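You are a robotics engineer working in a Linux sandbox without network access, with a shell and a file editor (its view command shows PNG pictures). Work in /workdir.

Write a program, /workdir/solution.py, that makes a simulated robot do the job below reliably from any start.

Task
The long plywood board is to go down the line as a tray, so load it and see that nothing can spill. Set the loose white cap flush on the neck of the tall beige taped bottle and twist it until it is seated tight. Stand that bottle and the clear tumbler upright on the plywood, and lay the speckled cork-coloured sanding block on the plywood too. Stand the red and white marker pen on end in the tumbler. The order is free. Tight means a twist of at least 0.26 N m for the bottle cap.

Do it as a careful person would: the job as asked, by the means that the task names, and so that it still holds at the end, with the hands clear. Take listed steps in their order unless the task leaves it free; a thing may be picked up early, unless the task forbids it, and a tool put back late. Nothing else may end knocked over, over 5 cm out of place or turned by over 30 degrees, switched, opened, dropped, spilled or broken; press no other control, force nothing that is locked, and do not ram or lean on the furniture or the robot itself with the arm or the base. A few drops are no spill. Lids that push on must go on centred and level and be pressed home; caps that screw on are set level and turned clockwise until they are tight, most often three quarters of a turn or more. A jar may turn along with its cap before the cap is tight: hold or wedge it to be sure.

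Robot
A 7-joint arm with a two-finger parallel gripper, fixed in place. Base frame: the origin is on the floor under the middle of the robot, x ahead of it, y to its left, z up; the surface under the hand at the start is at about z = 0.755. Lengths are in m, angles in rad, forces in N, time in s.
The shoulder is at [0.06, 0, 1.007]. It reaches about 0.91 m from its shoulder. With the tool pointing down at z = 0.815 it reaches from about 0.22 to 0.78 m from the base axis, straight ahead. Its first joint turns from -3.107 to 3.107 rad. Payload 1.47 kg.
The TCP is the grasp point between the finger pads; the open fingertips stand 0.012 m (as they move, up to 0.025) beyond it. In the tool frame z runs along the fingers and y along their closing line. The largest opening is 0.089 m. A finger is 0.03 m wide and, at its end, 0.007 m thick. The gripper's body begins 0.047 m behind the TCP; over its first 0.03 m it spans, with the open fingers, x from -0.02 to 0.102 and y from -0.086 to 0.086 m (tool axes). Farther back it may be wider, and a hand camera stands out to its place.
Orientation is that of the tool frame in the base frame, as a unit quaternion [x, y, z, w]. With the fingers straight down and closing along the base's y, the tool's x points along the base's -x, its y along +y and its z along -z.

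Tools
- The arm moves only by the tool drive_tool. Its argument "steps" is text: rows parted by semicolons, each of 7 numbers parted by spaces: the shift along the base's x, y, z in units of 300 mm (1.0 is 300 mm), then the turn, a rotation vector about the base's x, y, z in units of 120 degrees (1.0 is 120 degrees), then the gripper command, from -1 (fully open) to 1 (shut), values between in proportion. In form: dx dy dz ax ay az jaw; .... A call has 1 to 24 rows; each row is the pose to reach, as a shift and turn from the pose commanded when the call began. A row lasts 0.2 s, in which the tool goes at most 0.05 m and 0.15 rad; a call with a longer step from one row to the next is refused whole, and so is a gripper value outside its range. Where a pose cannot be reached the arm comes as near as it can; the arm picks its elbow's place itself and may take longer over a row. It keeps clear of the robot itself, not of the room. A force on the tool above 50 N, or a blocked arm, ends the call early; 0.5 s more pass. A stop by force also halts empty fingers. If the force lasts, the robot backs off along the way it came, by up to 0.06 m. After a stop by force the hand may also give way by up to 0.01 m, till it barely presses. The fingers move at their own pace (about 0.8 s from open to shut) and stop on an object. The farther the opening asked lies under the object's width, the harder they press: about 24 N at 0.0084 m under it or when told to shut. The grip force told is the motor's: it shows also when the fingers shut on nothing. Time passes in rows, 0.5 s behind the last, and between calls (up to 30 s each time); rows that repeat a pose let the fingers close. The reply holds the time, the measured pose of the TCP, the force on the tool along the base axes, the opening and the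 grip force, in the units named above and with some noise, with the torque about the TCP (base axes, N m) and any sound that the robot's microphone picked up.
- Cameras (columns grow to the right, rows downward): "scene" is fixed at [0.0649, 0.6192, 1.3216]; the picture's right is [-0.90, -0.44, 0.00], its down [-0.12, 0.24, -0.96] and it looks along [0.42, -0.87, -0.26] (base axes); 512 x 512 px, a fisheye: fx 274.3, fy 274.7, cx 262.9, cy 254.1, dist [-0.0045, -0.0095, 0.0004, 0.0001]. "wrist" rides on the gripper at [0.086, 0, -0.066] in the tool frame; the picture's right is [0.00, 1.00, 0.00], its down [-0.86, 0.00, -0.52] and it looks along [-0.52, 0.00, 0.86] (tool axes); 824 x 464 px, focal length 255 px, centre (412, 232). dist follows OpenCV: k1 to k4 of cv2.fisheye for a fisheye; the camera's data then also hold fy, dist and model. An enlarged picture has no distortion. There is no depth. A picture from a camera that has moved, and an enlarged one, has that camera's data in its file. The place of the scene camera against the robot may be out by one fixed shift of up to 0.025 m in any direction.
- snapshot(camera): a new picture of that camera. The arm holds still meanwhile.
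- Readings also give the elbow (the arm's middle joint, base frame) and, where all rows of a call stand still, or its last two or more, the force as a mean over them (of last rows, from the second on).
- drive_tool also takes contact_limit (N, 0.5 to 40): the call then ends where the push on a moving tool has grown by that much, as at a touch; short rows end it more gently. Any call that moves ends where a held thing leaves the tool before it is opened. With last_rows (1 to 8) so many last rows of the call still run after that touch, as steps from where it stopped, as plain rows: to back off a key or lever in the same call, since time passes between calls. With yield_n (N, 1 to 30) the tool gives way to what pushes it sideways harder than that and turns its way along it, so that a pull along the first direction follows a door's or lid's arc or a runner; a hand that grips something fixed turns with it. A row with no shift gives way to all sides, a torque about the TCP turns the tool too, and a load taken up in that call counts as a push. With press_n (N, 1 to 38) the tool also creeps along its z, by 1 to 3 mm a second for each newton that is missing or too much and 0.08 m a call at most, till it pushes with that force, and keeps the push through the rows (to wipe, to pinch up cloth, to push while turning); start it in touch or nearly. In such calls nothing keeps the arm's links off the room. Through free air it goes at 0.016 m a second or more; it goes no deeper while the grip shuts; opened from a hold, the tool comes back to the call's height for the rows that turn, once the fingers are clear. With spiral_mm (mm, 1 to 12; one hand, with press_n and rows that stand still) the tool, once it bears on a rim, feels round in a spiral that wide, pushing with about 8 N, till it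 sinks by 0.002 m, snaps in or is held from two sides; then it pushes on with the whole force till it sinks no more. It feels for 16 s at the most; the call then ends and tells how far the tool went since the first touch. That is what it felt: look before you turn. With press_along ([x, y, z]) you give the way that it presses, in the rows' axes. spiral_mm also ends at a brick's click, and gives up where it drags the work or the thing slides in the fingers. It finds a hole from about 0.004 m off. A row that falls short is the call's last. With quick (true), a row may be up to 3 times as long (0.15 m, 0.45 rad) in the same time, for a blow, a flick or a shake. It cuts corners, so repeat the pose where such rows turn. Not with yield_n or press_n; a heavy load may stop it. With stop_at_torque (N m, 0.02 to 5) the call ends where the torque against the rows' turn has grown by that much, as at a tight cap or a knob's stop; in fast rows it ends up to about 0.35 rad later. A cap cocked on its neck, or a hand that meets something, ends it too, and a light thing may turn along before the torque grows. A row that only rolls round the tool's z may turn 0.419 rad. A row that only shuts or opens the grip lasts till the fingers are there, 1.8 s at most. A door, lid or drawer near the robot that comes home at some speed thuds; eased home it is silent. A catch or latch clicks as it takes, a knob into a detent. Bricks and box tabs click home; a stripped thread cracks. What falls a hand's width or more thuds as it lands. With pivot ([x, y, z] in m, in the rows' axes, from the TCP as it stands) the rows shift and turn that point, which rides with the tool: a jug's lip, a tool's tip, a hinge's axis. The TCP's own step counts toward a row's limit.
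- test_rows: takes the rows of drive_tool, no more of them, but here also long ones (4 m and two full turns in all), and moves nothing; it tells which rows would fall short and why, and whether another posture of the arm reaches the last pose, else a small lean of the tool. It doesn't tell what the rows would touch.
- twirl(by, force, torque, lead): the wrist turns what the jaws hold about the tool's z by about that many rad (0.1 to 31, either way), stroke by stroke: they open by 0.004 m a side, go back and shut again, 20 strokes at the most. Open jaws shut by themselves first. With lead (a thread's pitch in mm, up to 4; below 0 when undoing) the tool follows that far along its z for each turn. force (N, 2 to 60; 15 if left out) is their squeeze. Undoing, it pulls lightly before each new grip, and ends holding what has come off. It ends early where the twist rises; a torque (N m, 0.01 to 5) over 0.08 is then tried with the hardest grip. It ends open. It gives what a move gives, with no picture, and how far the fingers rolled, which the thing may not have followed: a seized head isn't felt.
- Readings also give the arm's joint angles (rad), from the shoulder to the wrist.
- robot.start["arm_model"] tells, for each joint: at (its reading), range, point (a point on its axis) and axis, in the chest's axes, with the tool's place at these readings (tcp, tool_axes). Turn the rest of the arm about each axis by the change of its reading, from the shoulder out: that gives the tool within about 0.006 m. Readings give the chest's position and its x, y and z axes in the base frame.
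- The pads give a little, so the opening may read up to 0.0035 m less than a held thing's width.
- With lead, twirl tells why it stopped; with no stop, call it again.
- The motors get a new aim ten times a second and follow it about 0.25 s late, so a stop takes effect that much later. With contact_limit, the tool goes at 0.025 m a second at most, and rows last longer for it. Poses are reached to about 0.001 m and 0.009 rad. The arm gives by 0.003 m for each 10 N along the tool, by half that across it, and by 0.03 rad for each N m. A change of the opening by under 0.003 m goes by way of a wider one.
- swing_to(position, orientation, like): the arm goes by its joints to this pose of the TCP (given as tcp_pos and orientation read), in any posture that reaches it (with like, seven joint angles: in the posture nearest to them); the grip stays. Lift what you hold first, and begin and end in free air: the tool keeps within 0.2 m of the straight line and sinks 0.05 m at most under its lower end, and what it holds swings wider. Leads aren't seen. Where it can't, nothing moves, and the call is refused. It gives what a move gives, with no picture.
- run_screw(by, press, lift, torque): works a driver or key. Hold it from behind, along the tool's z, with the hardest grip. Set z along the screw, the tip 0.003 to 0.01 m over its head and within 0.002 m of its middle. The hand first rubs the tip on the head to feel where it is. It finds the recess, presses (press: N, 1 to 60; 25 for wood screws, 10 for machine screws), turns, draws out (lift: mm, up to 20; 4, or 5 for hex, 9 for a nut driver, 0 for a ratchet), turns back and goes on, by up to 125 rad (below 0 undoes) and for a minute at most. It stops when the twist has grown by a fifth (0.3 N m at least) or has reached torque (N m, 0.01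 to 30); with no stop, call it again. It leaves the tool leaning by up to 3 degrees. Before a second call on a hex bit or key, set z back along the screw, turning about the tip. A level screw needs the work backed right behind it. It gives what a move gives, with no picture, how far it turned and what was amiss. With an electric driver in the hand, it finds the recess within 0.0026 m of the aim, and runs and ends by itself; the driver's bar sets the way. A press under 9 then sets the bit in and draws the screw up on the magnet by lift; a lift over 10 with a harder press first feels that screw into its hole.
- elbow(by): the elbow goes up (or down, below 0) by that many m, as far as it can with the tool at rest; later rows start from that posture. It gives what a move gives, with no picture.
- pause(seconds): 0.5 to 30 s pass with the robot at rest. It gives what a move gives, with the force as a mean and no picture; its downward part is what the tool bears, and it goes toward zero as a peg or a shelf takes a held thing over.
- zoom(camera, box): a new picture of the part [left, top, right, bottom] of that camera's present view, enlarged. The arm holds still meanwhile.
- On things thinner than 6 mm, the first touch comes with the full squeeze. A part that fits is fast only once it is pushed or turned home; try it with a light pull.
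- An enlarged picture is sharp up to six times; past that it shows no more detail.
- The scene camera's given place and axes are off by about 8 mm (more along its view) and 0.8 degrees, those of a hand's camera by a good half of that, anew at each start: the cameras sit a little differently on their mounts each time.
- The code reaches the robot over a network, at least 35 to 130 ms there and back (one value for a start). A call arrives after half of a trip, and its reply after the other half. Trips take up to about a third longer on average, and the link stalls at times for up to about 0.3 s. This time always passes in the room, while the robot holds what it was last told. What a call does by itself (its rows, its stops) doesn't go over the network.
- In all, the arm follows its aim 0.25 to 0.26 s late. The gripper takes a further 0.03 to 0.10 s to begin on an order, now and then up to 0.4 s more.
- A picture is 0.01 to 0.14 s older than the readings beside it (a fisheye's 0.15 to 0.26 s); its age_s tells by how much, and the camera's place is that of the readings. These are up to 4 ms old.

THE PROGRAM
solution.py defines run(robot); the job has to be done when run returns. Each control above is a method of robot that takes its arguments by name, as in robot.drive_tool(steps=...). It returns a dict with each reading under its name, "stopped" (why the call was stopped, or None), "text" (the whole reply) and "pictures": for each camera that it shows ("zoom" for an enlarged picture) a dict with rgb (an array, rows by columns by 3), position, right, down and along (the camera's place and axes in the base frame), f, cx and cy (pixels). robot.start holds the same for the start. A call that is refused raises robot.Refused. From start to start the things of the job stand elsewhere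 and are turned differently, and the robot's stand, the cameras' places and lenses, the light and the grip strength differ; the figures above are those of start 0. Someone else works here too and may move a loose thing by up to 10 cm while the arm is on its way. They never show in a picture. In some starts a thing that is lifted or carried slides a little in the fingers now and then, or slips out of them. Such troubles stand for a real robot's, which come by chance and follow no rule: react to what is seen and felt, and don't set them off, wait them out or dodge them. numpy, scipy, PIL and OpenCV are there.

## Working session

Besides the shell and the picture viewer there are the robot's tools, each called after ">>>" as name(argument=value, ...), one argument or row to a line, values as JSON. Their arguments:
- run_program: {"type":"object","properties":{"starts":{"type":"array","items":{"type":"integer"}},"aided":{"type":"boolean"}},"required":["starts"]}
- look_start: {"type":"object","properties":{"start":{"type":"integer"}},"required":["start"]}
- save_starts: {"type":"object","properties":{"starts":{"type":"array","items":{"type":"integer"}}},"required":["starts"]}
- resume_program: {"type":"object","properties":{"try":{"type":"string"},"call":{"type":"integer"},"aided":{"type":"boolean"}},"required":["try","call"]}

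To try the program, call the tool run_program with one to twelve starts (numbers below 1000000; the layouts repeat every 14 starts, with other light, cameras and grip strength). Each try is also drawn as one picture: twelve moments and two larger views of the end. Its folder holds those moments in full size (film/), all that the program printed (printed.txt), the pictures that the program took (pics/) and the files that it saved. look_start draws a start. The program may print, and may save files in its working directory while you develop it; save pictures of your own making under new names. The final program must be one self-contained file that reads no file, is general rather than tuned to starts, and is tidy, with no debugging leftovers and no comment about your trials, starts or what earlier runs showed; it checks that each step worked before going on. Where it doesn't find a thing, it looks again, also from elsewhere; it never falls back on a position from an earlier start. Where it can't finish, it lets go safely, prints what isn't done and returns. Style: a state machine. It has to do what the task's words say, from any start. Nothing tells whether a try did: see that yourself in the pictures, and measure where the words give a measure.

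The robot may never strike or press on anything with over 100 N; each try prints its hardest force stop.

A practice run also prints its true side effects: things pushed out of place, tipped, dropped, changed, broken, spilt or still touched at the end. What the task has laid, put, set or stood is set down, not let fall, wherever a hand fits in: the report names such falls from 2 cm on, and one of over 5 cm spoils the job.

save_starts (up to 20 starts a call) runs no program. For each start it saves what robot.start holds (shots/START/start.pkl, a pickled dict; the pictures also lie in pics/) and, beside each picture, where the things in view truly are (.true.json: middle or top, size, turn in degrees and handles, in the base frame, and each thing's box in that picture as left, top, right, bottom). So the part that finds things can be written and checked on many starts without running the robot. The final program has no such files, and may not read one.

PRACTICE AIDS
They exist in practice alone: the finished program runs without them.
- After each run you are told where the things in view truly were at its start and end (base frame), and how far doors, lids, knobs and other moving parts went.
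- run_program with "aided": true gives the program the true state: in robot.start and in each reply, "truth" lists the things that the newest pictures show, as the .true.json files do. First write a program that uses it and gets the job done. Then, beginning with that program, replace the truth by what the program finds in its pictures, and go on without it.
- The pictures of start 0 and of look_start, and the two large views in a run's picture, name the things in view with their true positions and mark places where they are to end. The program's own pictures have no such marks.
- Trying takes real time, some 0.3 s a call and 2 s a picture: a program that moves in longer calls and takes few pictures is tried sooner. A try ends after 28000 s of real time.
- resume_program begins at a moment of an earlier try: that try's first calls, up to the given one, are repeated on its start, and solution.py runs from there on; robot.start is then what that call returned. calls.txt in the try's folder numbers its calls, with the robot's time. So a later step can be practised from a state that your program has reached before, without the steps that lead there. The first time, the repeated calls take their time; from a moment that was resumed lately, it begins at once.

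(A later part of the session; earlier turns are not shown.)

```bash
cd /workdir && cat dev/p6_job.py; cat dev/log.py dev/build.sh dev/ev.sh
```

```text
# ---------------------------------------------------------------------------------------------------------------
# The job
# ---------------------------------------------------------------------------------------------------------------

class State(enum.Enum):
    SURVEY = enum.auto()
    CHOOSE = enum.auto()
    PICK = enum.auto()
    DELIVER = enum.auto()
    CHECK = enum.auto()
    SCREW = enum.auto()
    TIGHTEN = enum.auto()
    INSPECT = enum.auto()
    RECOVER = enum.auto()
    END = enum.auto()


@dataclass(frozen=True)
class Chore:
    name: str
    state: State
    kind: str
    goal: str = ""
    needs: "Chore" = None


LAY_BLOCK = Chore("lay the block on the board", State.PICK, "block", "board")
STAND_TUMBLER = Chore("stand the tumbler on the board", State.PICK, "tumbler", "board")
STAND_MARKER = Chore("stand the marker in the tumbler", State.PICK, "marker", "tumbler", STAND_TUMBLER)
BOTTLE_TO_BELT = Chore("stand the bottle on the belt", State.PICK, "bottle", "belt")
SET_CAP = Chore("set the cap on the bottle", State.PICK, "cap", "bottle", BOTTLE_TO_BELT)
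SCREW_CAP = Chore("screw the cap down", State.SCREW, "bottle", needs=SET_CAP)
TIGHTEN_CAP = Chore("twist the cap tight", State.TIGHTEN, "bottle", needs=SCREW_CAP)
STAND_BOTTLE = Chore("stand the bottle on the board", State.PICK, "bottle", "board", BOTTLE_TO_BELT)
CHORES = [LAY_BLOCK, STAND_TUMBLER, STAND_MARKER, BOTTLE_TO_BELT, SET_CAP, SCREW_CAP, TIGHTEN_CAP, STAND_BOTTLE]
ATTEMPTS = 6

# Survey views: bearing from the board's, distance from the shoulder, height, twist and elevation (degrees).
SURVEY_VIEWS = [(28, 0.42, 1.27, 0, 0), (14, 0.62, 1.23, 0, -20), (0, 0.62, 1.24, 0, 10), (10, 0.50, 1.24, -80, 0),
                (-25, 0.42, 1.27, 0, 0), (-25, 0.50, 1.24, 80, 0), (-38, 0.60, 1.23, 0, -20), (-55, 0.40, 1.27, 0, 0)]
CLOSE, AROUND = 0.012, 0.12
LEEWAY = {"board": 0.012, "block": 0.006, "marker": 0.012, "tumbler": 0.006, "cap": 0.005, "bottle": 0.005}
LIGHT_PUSH, FIRM_PUSH = 9.0, 37.0
WANTED_TORQUE, LEAST_TORQUE = 0.35, 0.31


class Job:
    """The state machine. Each state is the method of its name and returns the next state."""

    def __init__(self, robot):
        self.arm = Arm(robot)
        self.bench = Bench()
        self.planner = Planner(self.arm.kinematics, self.bench)
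        self.done, self.attempts = set(), collections.Counter()
        self.chore = self.hold = None
        self.capped = False

    def run(self):
        state = State.SURVEY
        while state is not State.END:
            try:
                state = getattr(self, state.name.lower())()
            except (Trouble, self.arm.robot.Refused) as trouble:
                print(f"{state.name}: {trouble}")
                state = State.END if state is State.RECOVER else State.RECOVER
        log("attempts", [self.attempts[c] for c in CHORES], "cpu", round(time.process_time()))
        for chore in CHORES:
            if chore not in self.done:
                print(f"Not done: {chore.name}.")

    # The states.

    def survey(self):
        """Find the board, look over the bench around it, and find the other things and the clutter."""
        self.attempts[State.SURVEY] += 1
        pictures = []
        for azimuth in (28, -5, 60):
            pictures.append(self.survey_view(math.radians(azimuth), 0.36, 1.27, 0, 25))
            foot, _, score = match(FROM_AFAR["board"], pictures, BENCH_MIDDLE, BENCH_HALF)[0]
            if score > FROM_AFAR["board"].enough:
                break
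        else:
            raise Trouble("the board is not in sight")
        pictures += self.look_round(foot)
        if not self.arm.camera.calibrate(pictures):
            raise Trouble("the camera could not be calibrated")
        for kind, look in FROM_AFAR.items():
            foot, yaw, score = match(look, pictures, BENCH_MIDDLE, BENCH_HALF)[0]
            if score > look.enough or kind == "board":
                self.bench.note(Thing(kind, at_height(foot, BOARD_TOP if kind == "board" else self.bench.support(foot)), yaw))
            if kind == "board":
                self.arm.camera.balance(self.bench.belt_colour(*self.bench.from_above(pictures)))
        self.bench.chart(pictures)
        self.done.add(State.SURVEY)
        return State.CHOOSE

    def choose(self):
        """Take up the first chore that is still open and can be done."""
        if State.SURVEY not in self.done:
            return State.SURVEY if self.attempts[State.SURVEY] < 3 else State.END
        for chore in CHORES:
            if chore not in self.done and chore.needs in {None, *self.done} and self.attempts[chore] < ATTEMPTS:
                self.chore = chore
                self.attempts[chore] += 1
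                return chore.state
        return State.END if State.INSPECT in self.done or self.attempts[State.INSPECT] >= 3 else State.INSPECT

    def pick(self):
        """Look at the thing, go down around it, make sure that it is still there, and grip it."""
        kind, goal = self.chore.kind, self.chore.goal
        if goal != "belt":
            self.locate(goal)
        if kind == "tumbler" and "bottle" in self.bench.things:
            self.locate("bottle")
        self.close_on(kind, self.planner.pick(self.locate(kind), goal), GRIPS[kind])
        self.hold = Hold(self.bench.things[kind], self.arm.pose)
        return State.DELIVER

    def deliver(self):
        """Carry the held thing to its goal, look whether that is still there, and set the thing down."""
        goal = self.chore.goal
        for _ in range(4):
            _, pose = self.planner.set_down(self.hold, goal)
            if pose is None:
                raise Trouble(f"no place for the {self.chore.kind} is within reach")
            entry = pose.raised(ENTRIES[goal])
            self.carry(self.planner.lookout(self.hold, entry) if goal == "tumbler" else entry)
            if goal == "belt" or self.stays(goal):
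                break
        else:
            raise Trouble(f"the {goal} does not stay in its place")
        if goal == "bottle":
            self.fit_cap()
        else:
            self.carry(entry)
            self.put_down(pose, 0.02)
        self.let_go()
        return State.CHECK

    def check(self):
        """See that the chore's thing is where it belongs."""
        if not self.holds(self.chore):
            raise Trouble(f"the {self.chore.kind} is not where it belongs")
        self.done.add(self.chore)
        return State.CHOOSE

    def screw(self):
        """Grip the cap from straight above and run it down its thread under a light push."""
        grip = GRIPS["cap"]
        self.close_on("bottle", self.over_cap(0.005 - CAP_HEIGHT + finger_reach(grip.width), 2.5), grip)
        self.arm.bear(LIGHT_PUSH)
        before = self.arm.position[2]
        self.arm.drive([(STILL, -0.22 * row * UP) for row in range(1, 25)], press_n=LIGHT_PUSH, stop_at_torque=0.2)
        sunk, torque = before - self.arm.position[2], self.arm.twist_torque()
        log("sunk", round(sunk, 4), self.arm.reply["stopped"], torque)
        self.arm.bear(1.0)
        self.let_go()
        if sunk < 0.001 and torque < 0.06 and self.attempts[TIGHTEN_CAP] == 0:
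            raise Trouble("the cap did not sink as it turned")
        self.done.add(SCREW_CAP)
        return State.CHOOSE

    def tighten(self):
        """Bear on the cap's top with the fingertips, so that the bottle cannot turn along, and twist it tight."""
        top = self.approach("bottle", self.over_cap(finger_reach(0.014), 1.0), GRIPS["cap"].opening)
        self.arm.set_jaws(0.014)
        touched = self.arm.lower(top - 0.006 * UP, 3.0, 0.002)
        log("cap top", (1000 * (self.arm.position - top)).round(1))
        if not touched:
            raise Trouble("the fingertips did not meet the cap")
        torque = 0.0
        for step in range(24):
            if step % 6 == 0:
                self.arm.bear(FIRM_PUSH)
            self.arm.drive([(STILL, -0.025 * UP), (STILL, -0.05 * UP)])
            torque = max(torque, self.arm.twist_torque())
            log("twist", round(torque, 3), self.arm.force, self.arm.reply["ft_torque"])
            if torque > WANTED_TORQUE:
                break
        self.arm.bear(1.0)
        self.let_go()
        if torque < LEAST_TORQUE:
            self.done.discard(SCREW_CAP)
            raise Trouble("the cap did not come tight")
        print(f"The cap took a twist of {torque:.2f} N m.")
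        self.done.add(TIGHTEN_CAP)
        return State.CHOOSE

    def inspect(self):
        """Look at the loaded board once more, and open again any chore whose result has not lasted."""
        self.attempts[State.INSPECT] += 1
        undone = {chore for chore in (LAY_BLOCK, STAND_TUMBLER, STAND_MARKER, STAND_BOTTLE)
                  if chore in self.done and not self.holds(chore)}
        self.done -= undone
        if not undone:
            self.done.add(State.INSPECT)
        return State.CHOOSE

    def recover(self):
        """Put back whatever is still in the hand, open it and rise."""
        if self.hold and self.gripping():
            grasp = self.hold.grasp
            self.carry(grasp.raised(0.025))
            self.put_down(grasp, 0.03)
        self.let_go()
        return State.CHOOSE

    # Looking.

    def survey_view(self, azimuth, distance, height, twist, elevation):
        place = at_height(self.arm.kinematics.shoulder, height) + distance * heading(azimuth)
        self.arm.swing(camera_pose(place, azimuth + math.radians(twist), math.radians(elevation)))
        return self.arm.snapshot()

    def look_round(self, board):
        pictures = []
        for offset, *view in SURVEY_VIEWS:
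            with contextlib.suppress(Trouble):
                pictures.append(self.survey_view(self.arm.kinematics.outward(board) + math.radians(offset), *view))
        return pictures

    def spot(self, kind, guess):
        """Look for a thing from where the hand is: closely at a guess, else around it and closely at what fits best."""
        look = FROM_NEAR["capped bottle" if kind == "bottle" and self.capped else kind]
        hidden = [self.hold.outline(self.arm.pose)] if self.hold else []
        if kind == "board":
            hidden += [shape(thing) for thing in self.bench.things.values() if thing.kind != "board"]
        for half in (CLOSE, AROUND, CLOSE):
            picture = self.arm.zoom(guess + look.layers[0][0] * UP, half + look.radius + 0.01).without(hidden)
            foot, yaw, score = recognise(look, picture, guess, half, self.bench.support)
            log(f"spot {kind} {foot.round(4)} yaw {math.degrees(yaw):.0f} score {score:.2f} off {1000 * apart(foot, guess):.1f} {half}")
            if half == AROUND:
                guess = foot
            elif score > look.enough and apart(foot, guess) < CLOSE:
                return Thing(kind, foot, yaw)
        return None

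    def guesses(self, kind):
        """Where to look for a thing: where it was last, and then wherever a new survey suggests."""
        if kind in self.bench.things:
            yield self.bench.things[kind].foot
        pictures = self.look_round(self.bench.things["board"].foot)
        for foot, _, _ in match(FROM_AFAR[kind], pictures, BENCH_MIDDLE, BENCH_HALF, count=3):
            yield foot

    def locate(self, kind):
        """Find a thing and measure its place from overhead."""
        for guess in self.guesses(kind):
            for side in range(2):
                thing = self.view(kind, guess, side)
                if thing and apart(thing.foot, guess) > 0.02:
                    thing = self.view(kind, thing.foot, side)
                if thing:
                    self.bench.note(thing)
                    return thing
        raise Trouble(f"the {kind} is not to be found")

    def view(self, kind, guess, side):
        pose = next(itertools.islice(self.planner.views(guess), side, None), None)
        if pose is None:
            return None
        self.arm.swing(pose)
        return self.spot(kind, guess)

    def stays(self, kind):
        """Note where a thing is seen now, and tell whether that is still about where it was taken to be."""
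        known = self.bench.things[kind]
        thing = self.spot(kind, known.foot)
        if thing is None:
            raise Trouble(f"the {kind} is no longer in sight")
        self.bench.note(thing)
        return apart(thing.foot, known.foot) < LEEWAY[kind] and abs(math.sin(thing.yaw - known.yaw)) < 0.1

    def holds(self, chore):
        """Whether the result of a chore is seen to be there."""
        if chore is STAND_MARKER:
            tumbler, pictures = self.bench.things["tumbler"], []
            for pose in self.planner.views(tumbler.foot):
                self.arm.swing(pose)
                pictures.append(self.arm.zoom(tumbler.foot + 0.07 * UP, 0.12))
                if any(marker_stands([other, pictures[-1]], tumbler) for other in pictures[:-1]):
                    return True
            return False
        if chore is SET_CAP:
            self.capped = self.view("bottle", self.bench.things["bottle"].foot, 0) is not None
            return self.capped
        thing = self.locate(chore.kind)
        if chore.goal == "board":
            self.stays("board")
            return inside_board(self.bench.things["board"], shape(thing)).min() > -0.004
        return self.bench.inside_belt(thing.foot) > BOTTLE_RADIUS

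    # Handling.

    def gripping(self):
        return abs(self.arm.opening - self.hold.grip.width) < 0.008

    def over_cap(self, height, twist):
        """The upright pose at a height over the top of the seated cap."""
        foot = self.locate("bottle").foot
        return Pose(foot + (CAPPED_HEIGHT + height) * UP, self.arm.kinematics.outward(foot) + twist)

    def approach(self, kind, pose, opening):
        """Hover over a pose at a thing and look whether that is still there. Gives the pose's corrected place."""
        self.arm.swing(self.planner.high_over(pose))
        self.arm.set_jaws(opening)
        self.arm.move(pose.raised(HOVER))
        expected = self.bench.things[kind].foot
        if not self.stays(kind):
            raise Trouble(f"the {kind} has been moved")
        return pose.position + self.bench.things[kind].foot - expected

    def close_on(self, kind, grasp, grip):
        """Come down around a thing and shut the fingers. Down there, only the marker is too end-on to be seen."""
        if self.arm.lower(self.approach(kind, grasp, grip.opening), 4.0, 0.004):
            self.planner.failed.append(grasp)
            raise Trouble(f"the hand touched something on its way to the {kind}")
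        if kind != "marker" and not self.stays(kind):
            raise Trouble(f"the {kind} has been moved")
        self.arm.set_jaws(0.0)
        log("grasp", kind, np.degrees([self.arm.kinematics.twist(grasp), grasp.tilt]).round(), self.arm.opening, self.arm.reply["grip_force"], self.arm.reply["joint angles"])
        if abs(self.arm.opening - grip.width) > 0.005:
            raise Trouble(f"the fingers did not close on the {kind}")

    def carry(self, end):
        start = self.arm.pose
        if apart(start.position, end.position) < 0.02 and start.position[2] > end.position[2] - 0.01:
            stops = [end]
        else:
            lowest = self.hold.outline(start)[:, 2].min()
            lift = max(LEDGE_TOP + 0.025 - lowest, 0.0)
            if self.hold.thing.kind == "cap":
                lift = max(lift, end.position[2] - start.position[2])
            stops = self.planner.route(self.hold, start, end, lift)
        log("route", [(stop.position.round(3).tolist(), round(float(self.arm.kinematics.twist(stop)), 1)) for stop in stops])
        for stop in stops:
            self.arm.move(stop, 0.03)
            if not self.gripping():
                raise Trouble(f"the {self.hold.thing.kind} slipped out of the fingers")
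        log("", self.arm.reply["joint angles"])

    def put_down(self, pose, tolerance):
        """Lower the held thing until it is felt to stand, about where it should."""
        touched = self.arm.lower(pose.position - 0.01 * UP, 3.0, 0.0025)
        log("put down", touched, round(1000 * (self.arm.position[2] - pose.position[2]), 1), self.arm.force, self.arm.opening)
        if not touched or self.arm.position[2] - pose.position[2] > tolerance:
            raise Trouble(f"the {self.hold.thing.kind} did not come to rest where it should")

    def fit_cap(self):
        """Lower the cap onto the neck. Each time that it meets the rim, lift it and try the likeliest place left."""
        seat = self.hold.pose_for(self.planner.spots("cap", "bottle")[0][1], self.arm.pose.azimuth)
        offsets = level_grid(STILL, 0.005, 0.00025).reshape(-1, 3)
        along, across = (offsets @ heading(seat.azimuth + angle) for angle in (0.0, math.pi / 2))
        likelihood = 1 / (1 + (along / 0.0012) ** 2 + (across / 0.0008) ** 2)
        rim = seat.position[2] + CAP_ENTRY
        for _ in range(16):
            touched = self.arm.lower(seat.position + offsets[likelihood.argmax()] - 0.008 * UP, 3.0, 0.0012)
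            log("fit cap", touched, (1000 * offsets[likelihood.argmax()]).round(1), (1000 * (self.arm.position - seat.position)).round(1))
            if not touched:
                break
            if self.arm.position[2] < rim - 0.006:
                return
            rim = max(rim, self.arm.position[2])
            distances = np.linalg.norm((seat.position + offsets - self.arm.position)[:, :2], axis=1)
            likelihood *= 1 - 0.85 * np.exp(-(distances / 0.001) ** 2)
            self.arm.drive([((CAP_ENTRY + 0.006) * row / 4 * UP, STILL) for row in range(1, 5)])
        raise Trouble("the cap did not go onto the neck")

    def let_go(self):
        """Open the fingers where they are, and rise clear of the bench."""
        if self.hold:
            thing = self.hold.left_at(self.arm.pose)
            if self.gripping() and self.chore is STAND_MARKER and thing.foot[2] > LEDGE_TOP + 0.005:
                self.bench.things.pop("marker")
                thing = replace(self.bench.things["tumbler"], kind="standing marker")
            if self.gripping() and self.chore is SET_CAP and thing.foot[2] > LEDGE_TOP + 0.1:
                self.bench.things.pop("cap")
                self.capped = True
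            else:
                self.bench.things[thing.kind] = replace(thing, foot=at_height(thing.foot, self.bench.support(thing.foot)))
            self.hold = None
        self.arm.set_jaws(min(self.arm.opening + 0.022, FULL_OPENING))
        if self.arm.position[2] < SAFE_HEIGHT - 0.01:
            self.arm.move(self.arm.pose.raised(0.04), 0.02)
            self.arm.move(self.planner.high_over(self.arm.pose))
        self.arm.set_jaws(FULL_OPENING)


def run(robot):
    Job(robot).run()


import time
np.set_printoptions(precision=4, suppress=True, linewidth=200)
_lines = []
_print = print
def log(*a):
    _lines.append('  ' + ' '.join(str(x) for x in a))
def print(*a):
    _lines.append(' '.join(str(x) for x in a)); _print(*a)
_run = run
def run(robot):
    try:
        _run(robot)
    finally:
        open('log.txt', 'w').write('\n'.join(_lines) + '\n')
#!/bin/sh
cd /workdir && cat dev/p1_head.py dev/p2_vision.py dev/p3_motion.py dev/p4_plan.py dev/p5_planner.py dev/p6_job.py "$@" > solution.py && python -c "import solution" && wc -l solution.py
#!/bin/sh
# short view of the logs of a run
for d in /workdir/runs/$1_start*; do echo "== $d"; grep -E "^[A-Z]|cap top|fit cap|put down|sunk|twist|bear|refused|  marker|attempts" $d/log.txt | cut -c1-${2:-110} | sed -e 's/stopped in row/row/; s/: the torque grew.*one//' ; done
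```

```bash
cd /workdir && cat runs/024_start33/log.txt | cut -c1-170 | head -120
```

```text
  swing refused [-1.0121 -0.7905 -0.0001  2.3228 -0.0001  1.0664  0.0001] [-0.602, 0.04, -0.119, 1.529, 0.009, 1.381, -0.005]
  spot board [ 0.7534 -0.0371  0.753 ] yaw 99 score 0.99 off 0.2 0.012
  spot block [0.3541 0.2118 0.755 ] yaw 98 score 0.98 off 2.5 0.012
  spot block [0.3533 0.2143 0.755 ] yaw 99 score 0.93 off 2.6 0.012
  spot block [0.3643 0.2298 0.755 ] yaw 151 score 0.71 off 19.1 0.012
  spot block [0.3638 0.2291 0.755 ] yaw 152 score 0.71 off 18.2 0.12
  spot block [0.3638 0.2295 0.755 ] yaw 152 score 0.70 off 0.5 0.012
PICK: the block has been moved
  spot board [ 0.7535 -0.0367  0.753 ] yaw 99 score 0.99 off 0.4 0.012
  spot block [0.3544 0.2121 0.755 ] yaw 98 score 0.98 off 19.8 0.012
  spot block [0.3543 0.2123 0.755 ] yaw 98 score 0.97 off 19.7 0.12
  spot block [0.3544 0.2122 0.755 ] yaw 98 score 0.98 off 0.1 0.012
  spot block [0.3534 0.2142 0.755 ] yaw 99 score 0.93 off 2.2 0.012
  spot block [0.3635 0.2298 0.755 ] yaw 150 score 0.71 off 18.6 0.012
  spot block [0.3632 0.23   0.755 ] yaw 150 score 0.71 off 18.6 0.12
  spot block [0.363  0.2297 0.755 ] yaw 151 score 0.71 off 0.3 0.012
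PICK: the block has been moved
  spot board [ 0.7531 -0.037   0.753 ] yaw 99 score 0.99 off 0.5 0.012
  spot block [0.3544 0.2123 0.755 ] yaw 98 score 0.97 off 19.5 0.012
  spot block [0.3543 0.2123 0.755 ] yaw 98 score 0.97 off 19.5 0.12
  spot block [0.3543 0.2122 0.755 ] yaw 98 score 0.97 off 0.1 0.012
  spot block [0.3532 0.2141 0.755 ] yaw 99 score 0.92 off 2.2 0.012
  spot block [0.3645 0.2297 0.755 ] yaw 151 score 0.71 off 19.3 0.012
  spot block [0.3646 0.2296 0.755 ] yaw 151 score 0.71 off 19.3 0.12
  spot block [0.3647 0.2302 0.755 ] yaw 150 score 0.71 off 0.6 0.012
PICK: the block has been moved
  spot board [ 0.7534 -0.0367  0.753 ] yaw 99 score 0.99 off 0.5 0.012
  spot block [0.3545 0.212  0.755 ] yaw 98 score 0.98 off 20.8 0.012
  spot block [0.3544 0.2121 0.755 ] yaw 98 score 0.97 off 20.7 0.12
  spot block [0.3544 0.212  0.755 ] yaw 98 score 0.98 off 0.1 0.012
  spot block [0.3544 0.2119 0.755 ] yaw 98 score 0.98 off 0.1 0.012
  spot block [0.3534 0.2143 0.755 ] yaw 99 score 0.93 off 2.6 0.012
  spot block [0.3638 0.229  0.755 ] yaw 152 score 0.70 off 18.0 0.012
  spot block [0.3638 0.2286 0.755 ] yaw 152 score 0.70 off 17.7 0.12
  spot block [0.3638 0.2289 0.755 ] yaw 152 score 0.70 off 0.3 0.012
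PICK: the block has been moved
  spot board [ 0.7533 -0.0368  0.753 ] yaw 99 score 0.99 off 0.2 0.012
  spot block [0.3547 0.2119 0.755 ] yaw 98 score 0.98 off 19.3 0.012
  spot block [0.3546 0.2121 0.755 ] yaw 98 score 0.97 off 19.1 0.12
  spot block [0.3547 0.212  0.755 ] yaw 98 score 0.98 off 0.1 0.012
  spot block [0.3534 0.2143 0.755 ] yaw 99 score 0.93 off 2.6 0.012
  spot block [0.3515 0.2178 0.755 ] yaw 98 score 0.80 off 4.0 0.012
  grasp block [62.  0.] 0.0622 22.8 [0.614, 0.045, 0.014, 2.632, 0.002, 0.468, -1.087]
  route [([0.354, 0.214, 0.804], 1.1), ([0.732, 0.071, 0.804], 0.0), ([0.732, 0.071, 0.802], 0.0)]
   [0.262, 0.918, -0.25, 1.173, 0.222, 1.073, -0.103]
  spot board [ 0.7532 -0.0359  0.753 ] yaw 99 score 0.99 off 0.9 0.012
  route [([0.732, 0.071, 0.802], 0.0)]
   [0.26, 0.92, -0.25, 1.173, 0.222, 1.073, -0.105]
  put down True 0.0 [-0.2 -1.4 -0.3] 0.0622
  spot block [0.7273 0.0718 0.753 ] yaw 7 score 0.89 off 8.5 0.012
  spot board [ 0.7535 -0.0366  0.753 ] yaw 99 score 0.98 off 0.7 0.012
  spot board [ 0.7536 -0.037   0.753 ] yaw 99 score 0.98 off 0.5 0.012
  swing refused [-0.9102 -1.0263 -0.      2.5538 -0.0002  1.0712  0.0001] [-0.056, 0.206, 0.005, 1.55, 0.002, 0.843, -0.005]
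  spot bottle [ 0.2739 -0.2755  0.755 ] yaw 0 score 0.87 off 1.1 0.012
  spot tumbler [ 0.3583 -0.0713  0.755 ] yaw 0 score 0.92 off 1.0 0.012
  spot tumbler [ 0.3583 -0.0722  0.755 ] yaw 0 score 0.78 off 0.9 0.012
  spot tumbler [ 0.3579 -0.0711  0.755 ] yaw 0 score 0.74 off 1.2 0.012
  grasp tumbler [0. 0.] 0.0773 22.8 [-0.222, -0.3, -0.014, 2.801, -0.017, 0.639, 0.016]
  route [([0.358, -0.072, 0.852], -0.0), ([0.743, -0.039, 0.852], 0.0), ([0.743, -0.039, 0.85], 0.0)]
   [-0.08, 0.899, 0.042, 1.042, -0.033, 1.203, 0.01]
  spot board [ 0.7539 -0.0368  0.753 ] yaw 99 score 0.99 off 0.3 0.012
  route [([0.743, -0.039, 0.85], 0.0)]
   [-0.075, 0.885, 0.037, 1.066, -0.037, 1.18, 0.024]
  put down True 0.2 [ 0.2 -0.4 -0.9] 0.0773
  spot tumbler [ 0.7445 -0.0379  0.753 ] yaw 0 score 0.93 off 1.7 0.012
  spot board [ 0.7532 -0.0369  0.753 ] yaw 99 score 0.98 off 0.7 0.012
  spot tumbler [ 0.7444 -0.0381  0.753 ] yaw 0 score 0.93 off 0.2 0.012
  spot marker [0.3685 0.3708 0.755 ] yaw 102 score 0.89 off 3.1 0.012
  spot marker [0.3684 0.3675 0.755 ] yaw 102 score 0.79 off 3.3 0.012
  grasp marker [ 48. -10.] 0.0199 23.4 [0.956, 0.466, 0.03, 1.953, -0.19, 0.855, -0.665]
  route [([0.36, 0.41, 0.811], 0.8), ([0.654, 0.087, 0.98], -0.2), ([0.654, 0.087, 0.98], -0.2)]
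   [0.445, 0.122, -0.332, 2.096, -2.377, 0.194, 2.499]
  spot tumbler [ 0.743  -0.0372  0.753 ] yaw 0 score 0.84 off 1.7 0.012
  route [([0.655, 0.087, 0.979], -0.2), ([0.748, -0.038, 0.98], -0.0), ([0.748, -0.038, 0.98], -0.0)]
   [-0.328, 0.433, 0.246, 1.658, -2.7, 0.017, 2.592]
  put down True -1.7 [ 0.  -0.1  0.6] 0.0205
  marker 583 898
  swing refused [-0.9111 -1.0221 -0.      2.5523 -0.0002  1.0684  0.0001] [0.396, 0.112, 0.009, 1.717, -0.888, 1.169, 1.566]
  spot bottle [ 0.2738 -0.2757  0.755 ] yaw 0 score 0.86 off 0.1 0.012
  gauge [ 0.3 -0.3  0.7] 0.89
  spot bottle [ 0.274  -0.2756  0.755 ] yaw 0 score 0.84 off 0.2 0.012
  gauge [ 0.2 -0.4  0.3] 0.73
  spot bottle [ 0.2739 -0.2753  0.755 ] yaw 0 score 0.74 off 0.3 0.012
  grasp bottle [0. 0.] 0.0267 22.8 [-0.871, -0.438, -0.031, 2.33, -0.014, 1.25, 0.019]
  route [([0.275, -0.275, 1.038], -0.0), ([0.46, -0.22, 1.038], -0.0), ([0.46, -0.22, 1.03], -0.0)]
   [-0.648, -0.072, 0.143, 1.941, 0.01, 1.272, -0.014]
  route [([0.46, -0.22, 1.03], -0.0)]
   [-0.649, -0.073, 0.141, 1.944, 0.01, 1.271, -0.007]
  put down True 0.0 [ 0.4  0.9 -5.1] 0.0267
  spot bottle [ 0.4613 -0.2213  0.747 ] yaw 0 score 0.86 off 2.0 0.012
  spot bottle [ 0.4614 -0.2211  0.747 ] yaw 0 score 0.85 off 0.2 0.012
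  swing refused [-0.6656 -1.1944 -0.      2.6007 -0.0002  1.1924  0.0002] [-0.49, -0.609, -0.009, 2.349, -0.01, 0.857, 0.009]
  spot cap [ 0.2995 -0.1879  0.755 ] yaw 0 score 0.92 off 0.4 0.012
  gauge [-0.6  0.5 -0.8] 0.9
  spot cap [ 0.2992 -0.188   0.755 ] yaw 0 score 0.91 off 0.4 0.012
  gauge [-0.3  0.2 -0.2] 0.67
  spot cap [ 0.2996 -0.1883  0.755 ] yaw 0 score 0.67 off 0.5 0.012
  grasp cap [  0. -12.] 0.0327 23.0 [-0.607, -0.012, -0.063, 2.634, -0.002, 0.731, -0.005]
  route [([0.302, -0.192, 1.066], 0.0), ([0.465, -0.223, 1.066], 0.0), ([0.465, -0.223, 1.066], 0.0)]
   [-0.538, 0.131, 0.035, 1.573, 0.0, 1.649, 0.005]
  gauge [ 0.5 -0.2  0.5] 0.87
  spot bottle [ 0.4616 -0.221   0.747 ] yaw 0 score 0.81 off 0.3 0.012
  fit cap True [0. 0. 0.] [-0.   0.5  8.7]
  fit cap True [ 0.5 -0.5  0. ] [ 0.5 -1.3  8.6]
  fit cap True [-0.8  0.   0. ] [ 0.1 -0.1  8.8]
  fit cap True [-1.2  0.5  0. ] [-1.3  0.9  8.8]
  fit cap True [ 1.5 -0.2  0. ] [ 1.4 -0.7  8.6]
  fit cap True [-1.  -0.5  0. ] [-1.5 -0.9 -0.6]
  spot bottle [ 0.4609 -0.221   0.747 ] yaw 0 score 0.93 off 0.8 0.012
  spot bottle [ 0.4609 -0.221   0.747 ] yaw 0 score 0.93 off 0.7 0.012
  gauge [-0.5  1.2  1.9] 0.94
  spot bottle [ 0.4605 -0.222   0.747 ] yaw 0 score 0.86 off 1.0 0.012
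  gauge [-1.2  2.8  2.3] 0.81
  spot bottle [ 0.4602 -0.2217  0.747 ] yaw 0 score 0.77 off 0.5 0.012
  grasp bottle [143.   0.] 0.0324 22.9 [-0.443, -0.079, -0.061, 1.986, -0.01, 1.23, -2.499]
  bear 9.0 0 [0.31 0.56 8.38]
  sunk 0.003 None 0.009999999999999998
  bear 1.0 0 [ 0.17 -0.85  1.49]
  spot bottle [ 0.4593 -0.2243  0.747 ] yaw 0 score 0.92 off 2.8 0.012
  gauge [-0.2 -0.2 -0.6] 0.94
```

```bash
cd /workdir && cat runs/024_start34/log.txt | cut -c1-170 | head -110; ls runs/024_start34 runs/024_start34/pics | head -30; cat dev/e24.py
```

```text
  spot board [0.6225 0.5553 0.753 ] yaw 122 score 0.99 off 0.9 0.012
  spot block [0.1749 0.4687 0.755 ] yaw 143 score 0.98 off 2.2 0.012
  spot block [0.1742 0.4694 0.755 ] yaw 143 score 0.94 off 1.0 0.012
  spot block [0.1737 0.4691 0.755 ] yaw 143 score 0.92 off 0.6 0.012
  grasp block [67. 25.] 0.062 27.5 [1.112, 0.312, 0.098, 2.264, 0.752, 0.583, -1.932]
  route [([0.179, 0.466, 0.812], 1.2), ([0.676, 0.458, 0.812], 0.0), ([0.676, 0.458, 0.81], 0.0)]
   [0.972, 1.035, -0.524, 1.19, 0.686, 0.627, -0.349]
  spot board [0.6231 0.5552 0.753 ] yaw 122 score 0.99 off 0.6 0.012
  route [([0.676, 0.458, 0.81], 0.0)]
   [0.972, 1.035, -0.524, 1.19, 0.686, 0.627, -0.349]
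  put down True 0.3 [0.2 0.  0.1] 0.062
  spot block [0.6825 0.4613 0.753 ] yaw 38 score 0.84 off 1.5 0.012
  spot board [0.6225 0.5549 0.753 ] yaw 122 score 0.98 off 0.7 0.012
  spot board [0.6227 0.555  0.753 ] yaw 122 score 0.99 off 0.2 0.012
  spot bottle [0.5    0.0203 0.755 ] yaw 0 score 0.76 off 0.6 0.012
  spot tumbler [0.3794 0.0703 0.755 ] yaw 0 score 0.86 off 1.6 0.012
  spot tumbler [0.3803 0.0715 0.755 ] yaw 0 score 0.84 off 1.5 0.012
  spot tumbler [0.3804 0.0725 0.755 ] yaw 0 score 0.86 off 1.0 0.012
  grasp tumbler [-92.  35.] 0.0788 28.2 [0.421, -0.045, 0.127, 2.573, -0.691, 0.99, 2.433]
  route [([0.38, 0.072, 0.897], -1.6), ([0.623, 0.555, 0.897], 0.0), ([0.623, 0.555, 0.855], 0.0)]
   [0.499, 0.951, 0.394, 1.251, -0.625, 0.412, 0.36]
  spot board [0.6233 0.5556 0.753 ] yaw 122 score 0.99 off 0.8 0.012
  route [([0.623, 0.555, 0.855], 0.0)]
   [0.499, 0.955, 0.396, 1.25, -0.62, 0.414, 0.365]
  put down True 1.4 [ 0.9 -0.2 -1.5] 0.0781
  spot tumbler [0.6235 0.5547 0.753 ] yaw 0 score 0.93 off 0.8 0.012
  spot board [0.6227 0.5553 0.753 ] yaw 122 score 0.99 off 0.7 0.012
  spot tumbler [0.6231 0.5545 0.753 ] yaw 0 score 0.94 off 0.4 0.012
  spot marker [0.0728 0.591  0.755 ] yaw 147 score 0.90 off 2.9 0.012
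  spot marker [0.0755 0.589  0.755 ] yaw 147 score 0.45 off 3.3 0.012
  spot marker [0.1038 0.5689 0.755 ] yaw 326 score 0.49 off 38.1 0.12
  spot marker [0.1045 0.5702 0.755 ] yaw 327 score 0.51 off 1.5 0.012
PICK: the marker has been moved
  spot tumbler [0.6233 0.5546 0.753 ] yaw 0 score 0.93 off 0.2 0.012
  spot marker [0.1023 0.5715 0.755 ] yaw 327 score 0.47 off 2.6 0.012
  spot marker [0.0727 0.591  0.755 ] yaw 147 score 0.89 off 37.9 0.12
  spot marker [0.0726 0.5911 0.755 ] yaw 147 score 0.90 off 0.2 0.012
  spot marker [0.0726 0.5908 0.755 ] yaw 147 score 0.90 off 0.3 0.012
  spot marker [0.0755 0.5883 0.755 ] yaw 148 score 0.42 off 3.9 0.012
  spot marker [0.1054 0.5678 0.755 ] yaw 326 score 0.45 off 40.1 0.12
  spot marker [0.1054 0.5682 0.755 ] yaw 326 score 0.46 off 0.4 0.012
PICK: the marker is no longer in sight
  spot tumbler [0.6233 0.5545 0.753 ] yaw 0 score 0.94 off 0.1 0.012
  spot marker [0.0726 0.5908 0.755 ] yaw 147 score 0.90 off 0.0 0.012
  spot marker [0.0755 0.5889 0.755 ] yaw 147 score 0.43 off 3.5 0.012
  spot marker [0.1045 0.5674 0.755 ] yaw 325 score 0.47 off 39.6 0.12
  spot marker [0.1051 0.5686 0.755 ] yaw 326 score 0.48 off 1.3 0.012
PICK: the marker is no longer in sight
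  spot tumbler [0.6232 0.5549 0.753 ] yaw 0 score 0.93 off 0.4 0.012
  spot marker [0.0728 0.5909 0.755 ] yaw 147 score 0.90 off 0.2 0.012
  spot marker [0.0758 0.5884 0.755 ] yaw 147 score 0.46 off 3.9 0.012
  spot marker [0.1046 0.57   0.755 ] yaw 327 score 0.49 off 38.1 0.12
  spot marker [0.1042 0.5695 0.755 ] yaw 326 score 0.51 off 0.6 0.012
PICK: the marker has been moved
  spot tumbler [0.6233 0.5545 0.753 ] yaw 0 score 0.94 off 0.5 0.012
  spot marker [0.1025 0.5714 0.755 ] yaw 327 score 0.48 off 2.5 0.012
  spot marker [0.0729 0.5907 0.755 ] yaw 147 score 0.89 off 37.8 0.12
  spot marker [0.0728 0.5908 0.755 ] yaw 147 score 0.90 off 0.1 0.012
  spot marker [0.0728 0.5908 0.755 ] yaw 147 score 0.90 off 0.1 0.012
  spot marker [0.0755 0.589  0.755 ] yaw 147 score 0.47 off 3.3 0.012
  spot marker [0.1052 0.5722 0.755 ] yaw 329 score 0.49 off 37.4 0.12
  spot marker [0.1033 0.5697 0.755 ] yaw 326 score 0.51 off 3.1 0.012
PICK: the marker has been moved
  spot tumbler [0.6234 0.5547 0.753 ] yaw 0 score 0.94 off 0.3 0.012
  spot marker [0.1022 0.5714 0.755 ] yaw 327 score 0.47 off 2.0 0.012
  spot marker [0.0726 0.5906 0.755 ] yaw 147 score 0.89 off 37.1 0.12
  spot marker [0.0725 0.5908 0.755 ] yaw 147 score 0.90 off 0.2 0.012
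  spot marker [0.0727 0.5908 0.755 ] yaw 147 score 0.90 off 0.2 0.012
  spot marker [0.076  0.5883 0.755 ] yaw 147 score 0.44 off 4.1 0.012
  spot marker [0.1052 0.5687 0.755 ] yaw 326 score 0.48 off 39.3 0.12
  spot marker [0.1056 0.5695 0.755 ] yaw 327 score 0.49 off 1.0 0.012
PICK: the marker is no longer in sight
  spot bottle [0.4996 0.0213 0.755 ] yaw 0 score 0.84 off 1.1 0.012
  gauge [0.2 0.  0.2] 0.92
  spot bottle [0.5002 0.0217 0.755 ] yaw 0 score 0.86 off 0.7 0.012
  gauge [ 0.1 -0.1 -0. ] 0.76
  spot bottle [0.4998 0.0216 0.755 ] yaw 0 score 0.76 off 0.4 0.012
  grasp bottle [0. 0.] 0.0267 27.8 [0.047, -0.113, 0.005, 2.033, -0.003, 1.229, 0.007]
  route [([0.501, 0.023, 1.038], -0.0), ([0.601, 0.201, 1.038], 0.0), ([0.601, 0.201, 1.03], 0.0)]
DELIVER: the bottle slipped out of the fingers
  spot bottle [0.5025 0.0207 0.755 ] yaw 0 score 0.84 off 2.8 0.012
  gauge [0.3 0.1 0.3] 0.91
  spot bottle [0.5034 0.0215 0.755 ] yaw 0 score 0.86 off 1.2 0.012
  gauge [ 0.  -0.1 -0.1] 0.8
  spot bottle [0.5029 0.0212 0.755 ] yaw 0 score 0.78 off 0.6 0.012
  grasp bottle [0. 0.] 0.0266 27.6 [0.044, -0.11, 0.003, 2.026, 0.007, 1.223, 0.005]
  route [([0.504, 0.022, 1.039], -0.0), ([0.601, 0.2, 1.039], -0.0), ([0.601, 0.2, 1.031], -0.0)]
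   [0.232, 0.358, 0.159, 1.398, -0.059, 1.393, 0.037]
  route [([0.601, 0.2, 1.031], -0.0)]
   [0.232, 0.358, 0.159, 1.398, -0.059, 1.393, 0.037]
  put down True 4.2 [-0.7 -1.7 -4.8] 0.026
  spot bottle [0.6013 0.197  0.747 ] yaw 0 score 0.80 off 3.4 0.012
  spot bottle [0.6011 0.1977 0.747 ] yaw 0 score 0.82 off 0.7 0.012
  spot cap [0.4188 0.1468 0.755 ] yaw 0 score 0.90 off 0.1 0.012
  gauge [-0.3 -0.  -0.4] 0.87
  spot cap [0.4188 0.1468 0.755 ] yaw 0 score 0.88 off 0.1 0.012
  gauge [-0.8 -0.4 -0.6] 0.86
  spot cap [0.4184 0.1473 0.755 ] yaw 0 score 0.89 off 0.7 0.012
  grasp cap [0. 0.] 0.0325 27.7 [0.356, 0.093, 0.031, 2.55, -0.014, 0.496, 0.017]
  route [([0.419, 0.146, 1.065], -0.0), ([0.601, 0.198, 1.065], 0.0), ([0.601, 0.198, 1.065], 0.0)]
   [0.325, 0.36, 0.031, 1.293, -0.009, 1.489, 0.009]
  gauge [-0.4 -0.  -0.5] 0.85
  spot bottle [0.6011 0.1983 0.747 ] yaw 0 score 0.83 off 0.7 0.012
  fit cap True [0. 0. 0.] [-0.  -0.3  6.7]
  fit cap True [0.8 0.5 0. ] [0.7 0.1 6.1]
  fit cap True [-1.2 -0.2  0. ] [-1.6  0.5  7.1]
  fit cap True [-1.  -0.8  0. ] [-0.7 -0.8  7.1]
  fit cap True [1.5 0.8 0. ] [1.5 0.4 6.3]
  fit cap True [-0.2  1.   0. ] [-0.2  1.5 -2.6]
  spot bottle [0.5991 0.1982 0.747 ] yaw 0 score 0.89 off 2.1 0.012
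runs/024_start34:
calls.txt
film.png
log.txt
printed.txt
solution.py

CHORES[:] = [BOTTLE_TO_BELT, SET_CAP, SCREW_CAP, TIGHTEN_CAP]
def tighten(self):
    arm = self.arm
    def show(tag):
        f, t = arm.force, np.array(arm.reply["ft_torque"])
        e = (np.cross(UP, t) - (p0[2] - BELT_TOP) * f)[:2] / (f[2] + BOTTLE_WEIGHT)
        log(tag, (1000 * (arm.position - p0)).round(1), (1000 * turn_between(a0, arm.axes)).round(0), f.round(1), t, 'e', (1000 * e).round(0), arm.opening, (arm.reply["stopped"] or '')[:40])
    def truth():
        T = {t["name"]: t for t in arm.robot.zoom(camera="wrist", box=[200, 0, 624, 464])["truth"]}
        log('truth', [(T[k]["centre"], T[k]["yaw"], T[k]["tilt"]) for k in ("bottle cap", "taped bottle") if k in T])
    for width in (0.020, 0.012):
        bottle = self.locate("bottle")
        pose = Pose(bottle.foot + (CAPPED_HEIGHT + finger_reach(width)) * UP, arm.kinematics.outward(bottle.foot) + 1.5)
        arm.swing(self.planner.high_over(pose)); arm.set_jaws(0.05); arm.move(pose.raised(.035))
        self.stays("bottle"); arm.set_jaws(width)
        arm.lower(pose.position + self.bench.things["bottle"].foot - bottle.foot - 0.005 * UP, 3, .002)
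        p0 = arm.position; a0 = arm.axes; show('start'); truth()
        for i in range(2):
            arm.drive([(STILL, STILL)] * 12, press_n=36, yield_n=1); show('yield')
        for i in range(5):
            arm.drive([(STILL, -0.04 * r * UP) for r in range(1, 5)]); show('twist')
        truth()
        self.unload(); self.let_go()
    return State.END
Job.tighten = tightenls: cannot access 'runs/024_start34/pics': No such file or directory
```

```bash
cd /workdir && for s in 33 35 36; do echo == $s; grep -nE "^[A-Z]|cap top|sunk|twist|bear|  marker|attempts" runs/024_start$s/log.txt | cut -c1-130 | tail -42 | awk 'NR<=16 || NR>=34'; done; echo; cat runs/023_start31/log.txt | grep -E "start|yield|twist|truth" | cut -c1-170
```

```text
== 33
192:  twist 0.196 [-0.22 -0.58 34.68] [0.01, 0.01, 0.03]
193:  twist 0.196 [ 0.65 -0.32 34.49] [0.0, -0.04, 0.04]
194:  bear 1.0 1 [ 0.52 -0.02  1.07]
195:TIGHTEN: the cap did not come tight
202:  bear 9.0 0 [-0.87  0.4   8.48]
203:  sunk 0.0004 None 0.042
204:  bear 1.0 0 [-0.16 -0.19  1.09]
208:  cap top [-0.1  0.4 -0.4]
209:  bear 37.0 1 [ 0.15  0.34 36.75]
210:  twist 0.128 [ 1.92 -0.32 36.05] [-0.14, -0.03, 0.03]
211:  twist 0.136 [ 0.41 -0.46 36.2 ] [-0.14, 0.04, 0.03]
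212:  twist 0.162 [ 1.62 -0.2  35.97] [-0.16, -0.04, 0.05]
213:  twist 0.162 [ 2.   -0.02 36.2 ] [-0.15, -0.02, 0.06]
214:  twist 0.162 [ 2.19 -1.28 35.91] [-0.14, -0.02, 0.05]
215:  twist 0.162 [ 2.07 -0.84 37.58] [-0.14, 0.03, 0.05]
216:  bear 37.0 3 [ 0.75  1.05 36.83]
234:  twist 0.164 [-2.07 -2.13 35.45] [-0.36, 0.2, -0.06]
235:  twist 0.164 [-2.46 -2.08 37.16] [-0.29, 0.38, 0.0]
236:  twist 0.164 [-2.52 -1.91 37.12] [-0.29, 0.37, 0.0]
237:  bear 1.0 1 [ 0.04 -0.25  2.6 ]
238:TIGHTEN: row 1 steps farther than a row can; nothing moved
239:RECOVER: row 1 steps farther than a row can; nothing moved
240:  attempts [5, 1, 1, 1, 1, 3, 3, 0] cpu 163
241:Not done: twist the cap tight.
242:Not done: stand the bottle on the board.
== 35
34:DELIVER: the marker slipped out of the fingers
48:  marker 572 914
90:  bear 9.0 1 [-0.74  0.3   8.75]
91:  sunk 0.0027 None 0.027999999999999997
92:  bear 1.0 0 [-0.06 -0.1   1.16]
96:  cap top [ 0.4  0.1 -0.5]
97:  bear 37.0 1 [ 0.1   0.19 36.72]
98:  twist 0.13 [ 0.56 -0.6  37.04] [-0.07, 0.02, 0.06]
99:  twist 0.166 [ 0.55 -0.71 37.58] [-0.1, 0.03, 0.09]
100:  twist 0.184 [ 0.54 -0.76 37.54] [-0.09, 0.02, 0.06]
101:  twist 0.184 [ 0.41 -0.63 37.36] [-0.11, 0.05, 0.08]
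102:  twist 0.216 [ 0.69 -0.77 37.52] [-0.06, 0.04, 0.08]
103:  twist 0.216 [ 0.86 -1.21 37.49] [-0.11, 0.09, 0.09]
104:  bear 37.0 3 [ 1.16 -0.14 36.89]
105:  twist 0.216 [ 1.21 -0.27 36.93] [-0.13, 0.04, 0.06]
106:  twist 0.216 [ 1.28 -0.34 37.06] [-0.11, -0.01, 0.09]
124:  twist 0.216 [-3.19 -3.02 36.9 ] [-0.27, 0.4, 0.0]
125:  bear 1.0 1 [-0.02 -0.07  2.78]
126:TIGHTEN: row 1 steps farther than a row can; nothing moved
127:RECOVER: row 1 steps farther than a row can; nothing moved
128:  attempts [1, 1, 2, 1, 1, 1, 1, 0] cpu 118
129:Not done: twist the cap tight.
130:Not done: stand the bottle on the board.
== 36
103:  twist 0.23 [ 2.69  0.12 38.33] [-0.25, -0.11, 0.08]
104:  twist 0.23 [ 1.69 -0.45 38.37] [-0.28, -0.02, 0.08]
105:  bear 1.0 1 [ 0.44 -0.13  0.87]
106:TIGHTEN: the cap did not come tight
113:  bear 9.0 1 [-0.26 -0.57  9.06]
114:  sunk 0.0001 None 0.052000000000000005
115:  bear 1.0 0 [-0.37  0.11  1.29]
119:  cap top [ 0.4  0.4 -0.7]
120:  bear 37.0 1 [ 0.31  0.35 36.74]
121:  twist 0.2 [ 0.49  0.19 36.51] [-0.02, -0.07, 0.11]
122:  twist 0.22 [ 0.65  0.44 36.3 ] [-0.01, -0.04, 0.12]
123:  twist 0.22 [ 1.61  1.34 35.99] [-0.08, -0.1, 0.11]
124:  twist 0.22 [ 1.45  0.75 36.16] [-0.08, -0.11, 0.06]
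125:  twist 0.226 [ 0.77  0.44 36.36] [-0.11, -0.08, 0.07]
126:  twist 0.226 [ 2.25  0.34 36.48] [-0.14, -0.1, 0.03]
127:  bear 37.0 1 [ 0.28  0.58 36.99]
145:  twist 0.226 [ 0.68  0.5  36.9 ] [-0.32, -0.28, 0.03]
146:  twist 0.226 [ 1.23  1.02 37.17] [-0.26, -0.25, 0.02]
147:  twist 0.226 [ 1.19  1.16 37.14] [-0.25, -0.24, 0.02]
148:  bear 1.0 1 [0.48 0.34 1.45]
149:TIGHTEN: row 1 steps farther than a row can; nothing moved
150:RECOVER: row 1 steps farther than a row can; nothing moved
151:  attempts [1, 1, 1, 1, 1, 2, 2, 0] cpu 93
152:Not done: twist the cap tight.
153:Not done: stand the bottle on the board.

  start [0. 0. 0.] [0. 0. 0.] [-0.1  0.4  0.4] [ 0.02  0.05 -0.02] e [ -4. -16.] 0.0194 stopped in row 20: the force on the tool
  truth [([0.582, -0.279, 0.996], -177.0, 0), ([0.582, -0.279, 0.873], -3.0, 0)]
  yield [-0.8  0.5 -0.8] [-10. -15.   2.] [-2.2  1.  28.2] [-0.01  0.07  0.  ] e [17. -9.] 0.022 
  yield [-1.3  0.8 -0.9] [-11. -17.   2.] [-0.6  0.2 36. ] [ 0.02 -0.06  0.02] e [ 5. -1.] 0.0226 
  twist [-1.2  0.8 -0.9] [  -6.  -18. -149.] [ 0.5 -0.1 34.8] [-0.07 -0.01  0.33] e [-3. -1.] 0.0221 
  twist [-0.3  0.5 -1.1] [  -4.  -19. -306.] [ 1.5  0.2 36.2] [-0.14 -0.06  0.3 ] e [-9. -5.] 0.0221 
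  twist [-0.9 -1.1 -1.3] [   1.  -24. -475.] [ 2.4 -2.9 34.1] [-0.34  0.02  0.22] e [-18.  12.] 0.0221 
  twist [-2.6 -2.4 -1.1] [  -2.  -23. -637.] [ 0.4 -3.4 35.1] [-0.37  0.1   0.2 ] e [-5. 14.] 0.0221 
  twist [-3.6 -3.4 -1.3] [   4.  -23. -798.] [-0.6 -4.  34.8] [-0.27  0.28  0.22] e [-3. 21.] 0.0224 
  truth [([0.577, -0.281, 0.996], 153.0, 0), ([0.577, -0.281, 0.874], -25.0, 0)]
  start [0. 0. 0.] [0. 0. 0.] [-0.4  0.3  0.5] [ 0.03  0.02 -0.01] e [15. -9.] 0.0121 stopped in row 20: the force on the tool
  truth [([0.576, -0.282, 0.996], 153.0, 0), ([0.576, -0.282, 0.873], -25.0, 0)]
  yield [-0.6  0.  -0.6] [-11. -13.  -3.] [-2.3  1.  28.4] [0.08 0.07 0.  ] e [17. -6.] 0.0133 
  yield [-0.9  0.4 -0.8] [-11. -13.  -3.] [-0.1 -0.  35.6] [-0.05 -0.06  0.  ] e [ 2. -1.] 0.0135 
  twist [-0.9  0.5 -0.9] [ -13.  -21. -149.] [ 1.1 -0.1 35.7] [-0.16 -0.07  0.35] e [-6. -3.] 0.0131 
  twist [-0.3  0.5 -1. ] [ -10.  -24. -306.] [ 1.8 -1.2 33.9] [-0.3   0.01  0.31] e [-13.   1.] 0.0131 
  twist [-1.6 -1.4 -0.8] [  -6.  -22. -473.] [ 2.3 -2.7 36. ] [-0.36  0.05  0.16] e [-17.  10.] 0.0131 
  twist [-2.6 -3.1 -0.8] [  -4.  -26. -635.] [ 0.8 -4.3 35.2] [-0.36  0.16  0.25] e [-9. 21.] 0.0137 
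  twist [-3.4 -3.6 -1.1] [   3.  -18. -795.] [-0.1 -4.4 36.8] [-0.28  0.33  0.18] e [-7. 23.] 0.0137 
  truth [([0.571, -0.283, 0.996], 131.0, 0), ([0.571, -0.284, 0.874], -46.0, 0)]
Not done: twist the cap tight.
```

```bash
cd /workdir && cat runs/023_start32/log.txt | grep -E "start|yield|twist|truth" | cut -c1-170; tail -5 runs/024_start33/calls.txt | cut -c1-400; ls runs/024_start33 runs/023_start32
```

```text
  start [0. 0. 0.] [0. 0. 0.] [-1.   0.7  0. ] [ 0.   -0.01  0.02] e [ 53. -36.] 0.0198 stopped in row 20: the force on the tool
  truth [([0.602, 0.219, 0.996], -127.0, 0), ([0.602, 0.219, 0.873], -50.0, 0)]
  yield [-0.8 -0.1 -0.8] [ -0. -17.  -0.] [-2.3 -0.5 28.5] [-0.05  0.13  0.  ] e [15.  3.] 0.0204 
  yield [-1.1 -0.2 -0.8] [  0. -20.  -0.] [ 0.3  0.7 36. ] [-0.06  0.05 -0.02] e [-3. -6.] 0.0209 
  twist [-0.5 -0.2 -0.8] [   3.  -10. -147.] [ 0.3 -0.4 35.2] [-0.09 -0.06  0.39] e [-1.  1.] 0.0201 
  twist [-0.8 -0.2 -1. ] [   6.  -17. -308.] [ 0.5  0.1 37.5] [-0.11 -0.14  0.37] e [-0. -3.] 0.0201 
  twist [ 0.  -0.4 -1.1] [  10.  -15. -472.] [ 3.1  0.  35.2] [-0.26 -0.24  0.31] e [-16.  -6.] 0.0201 
  twist [ 0.  -1.9 -1. ] [   8.  -14. -630.] [ 2.9 -0.3 34.3] [-0.27 -0.22  0.25] e [-15.  -5.] 0.0201 
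  twist [ 0.6 -3.7 -1.1] [  12.   -9. -792.] [ 1.5 -2.6 36.1] [-0.38 -0.06  0.24] e [-9.  8.] 0.0208 
  truth [([0.6, 0.215, 0.996], -156.0, 0), ([0.6, 0.215, 0.874], -67.0, 0)]
  start [0. 0. 0.] [0. 0. 0.] [-0.6  0.6  1.1] [-0.01  0.01  0.  ] e [ 24. -27.] 0.012 stopped in row 21: the force on the tool
  truth [([0.6, 0.214, 0.996], -156.0, 0), ([0.6, 0.214, 0.874], -67.0, 0)]
  yield [-0.5  0.2 -0.6] [ -3. -18.  -1.] [-2.5 -0.8 28.3] [-0.01  0.09 -0.01] e [18.  7.] 0.0131 
  yield [-1.1  0.1 -0.7] [ -1. -22.  -3.] [-0.   0.3 35.8] [ 0.03 -0.01  0.04] e [ 0. -1.] 0.0136 
  twist [-0.8  0.  -0.8] [   8.  -20. -145.] [-0.1 -0.1 36. ] [-0.09 -0.12  0.41] e [ 4. -1.] 0.0126 
  twist [-0.2  0.3 -1. ] [   7.  -17. -308.] [ 2.1  0.4 36.2] [-0.14 -0.13  0.29] e [-11.  -6.] 0.0126 
  twist [ 0.3 -0.9 -0.9] [  12.  -23. -475.] [ 4.   0.2 35.2] [-0.29 -0.21  0.25] e [-23.  -9.] 0.0126 
  twist [ 0.8 -2.7 -0.8] [  14.  -22. -638.] [ 3.1 -1.  36.5] [-0.41 -0.17  0.23] e [-17.  -3.] 0.0132 
  twist [ 0.7 -3.6 -0.9] [   9.  -15. -798.] [ 2.  -4.4 36.9] [-0.48 -0.01  0.21] e [-13.  18.] 0.0132 
  truth [([0.598, 0.211, 0.996], -175.0, 0), ([0.598, 0.21, 0.874], -86.0, 0)]
Not done: twist the cap tight.
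805 1217.2 s pause
806 1219.2 s drive_tool
807 1222.2 s drive_tool
808 1223.7 s drive_tool
809 1225.3 s drive_tool
runs/023_start32:
calls.txt
film.png
log.txt
printed.txt
solution.py

runs/024_start33:
calls.txt
film.png
log.txt
printed.txt
solution.py
```

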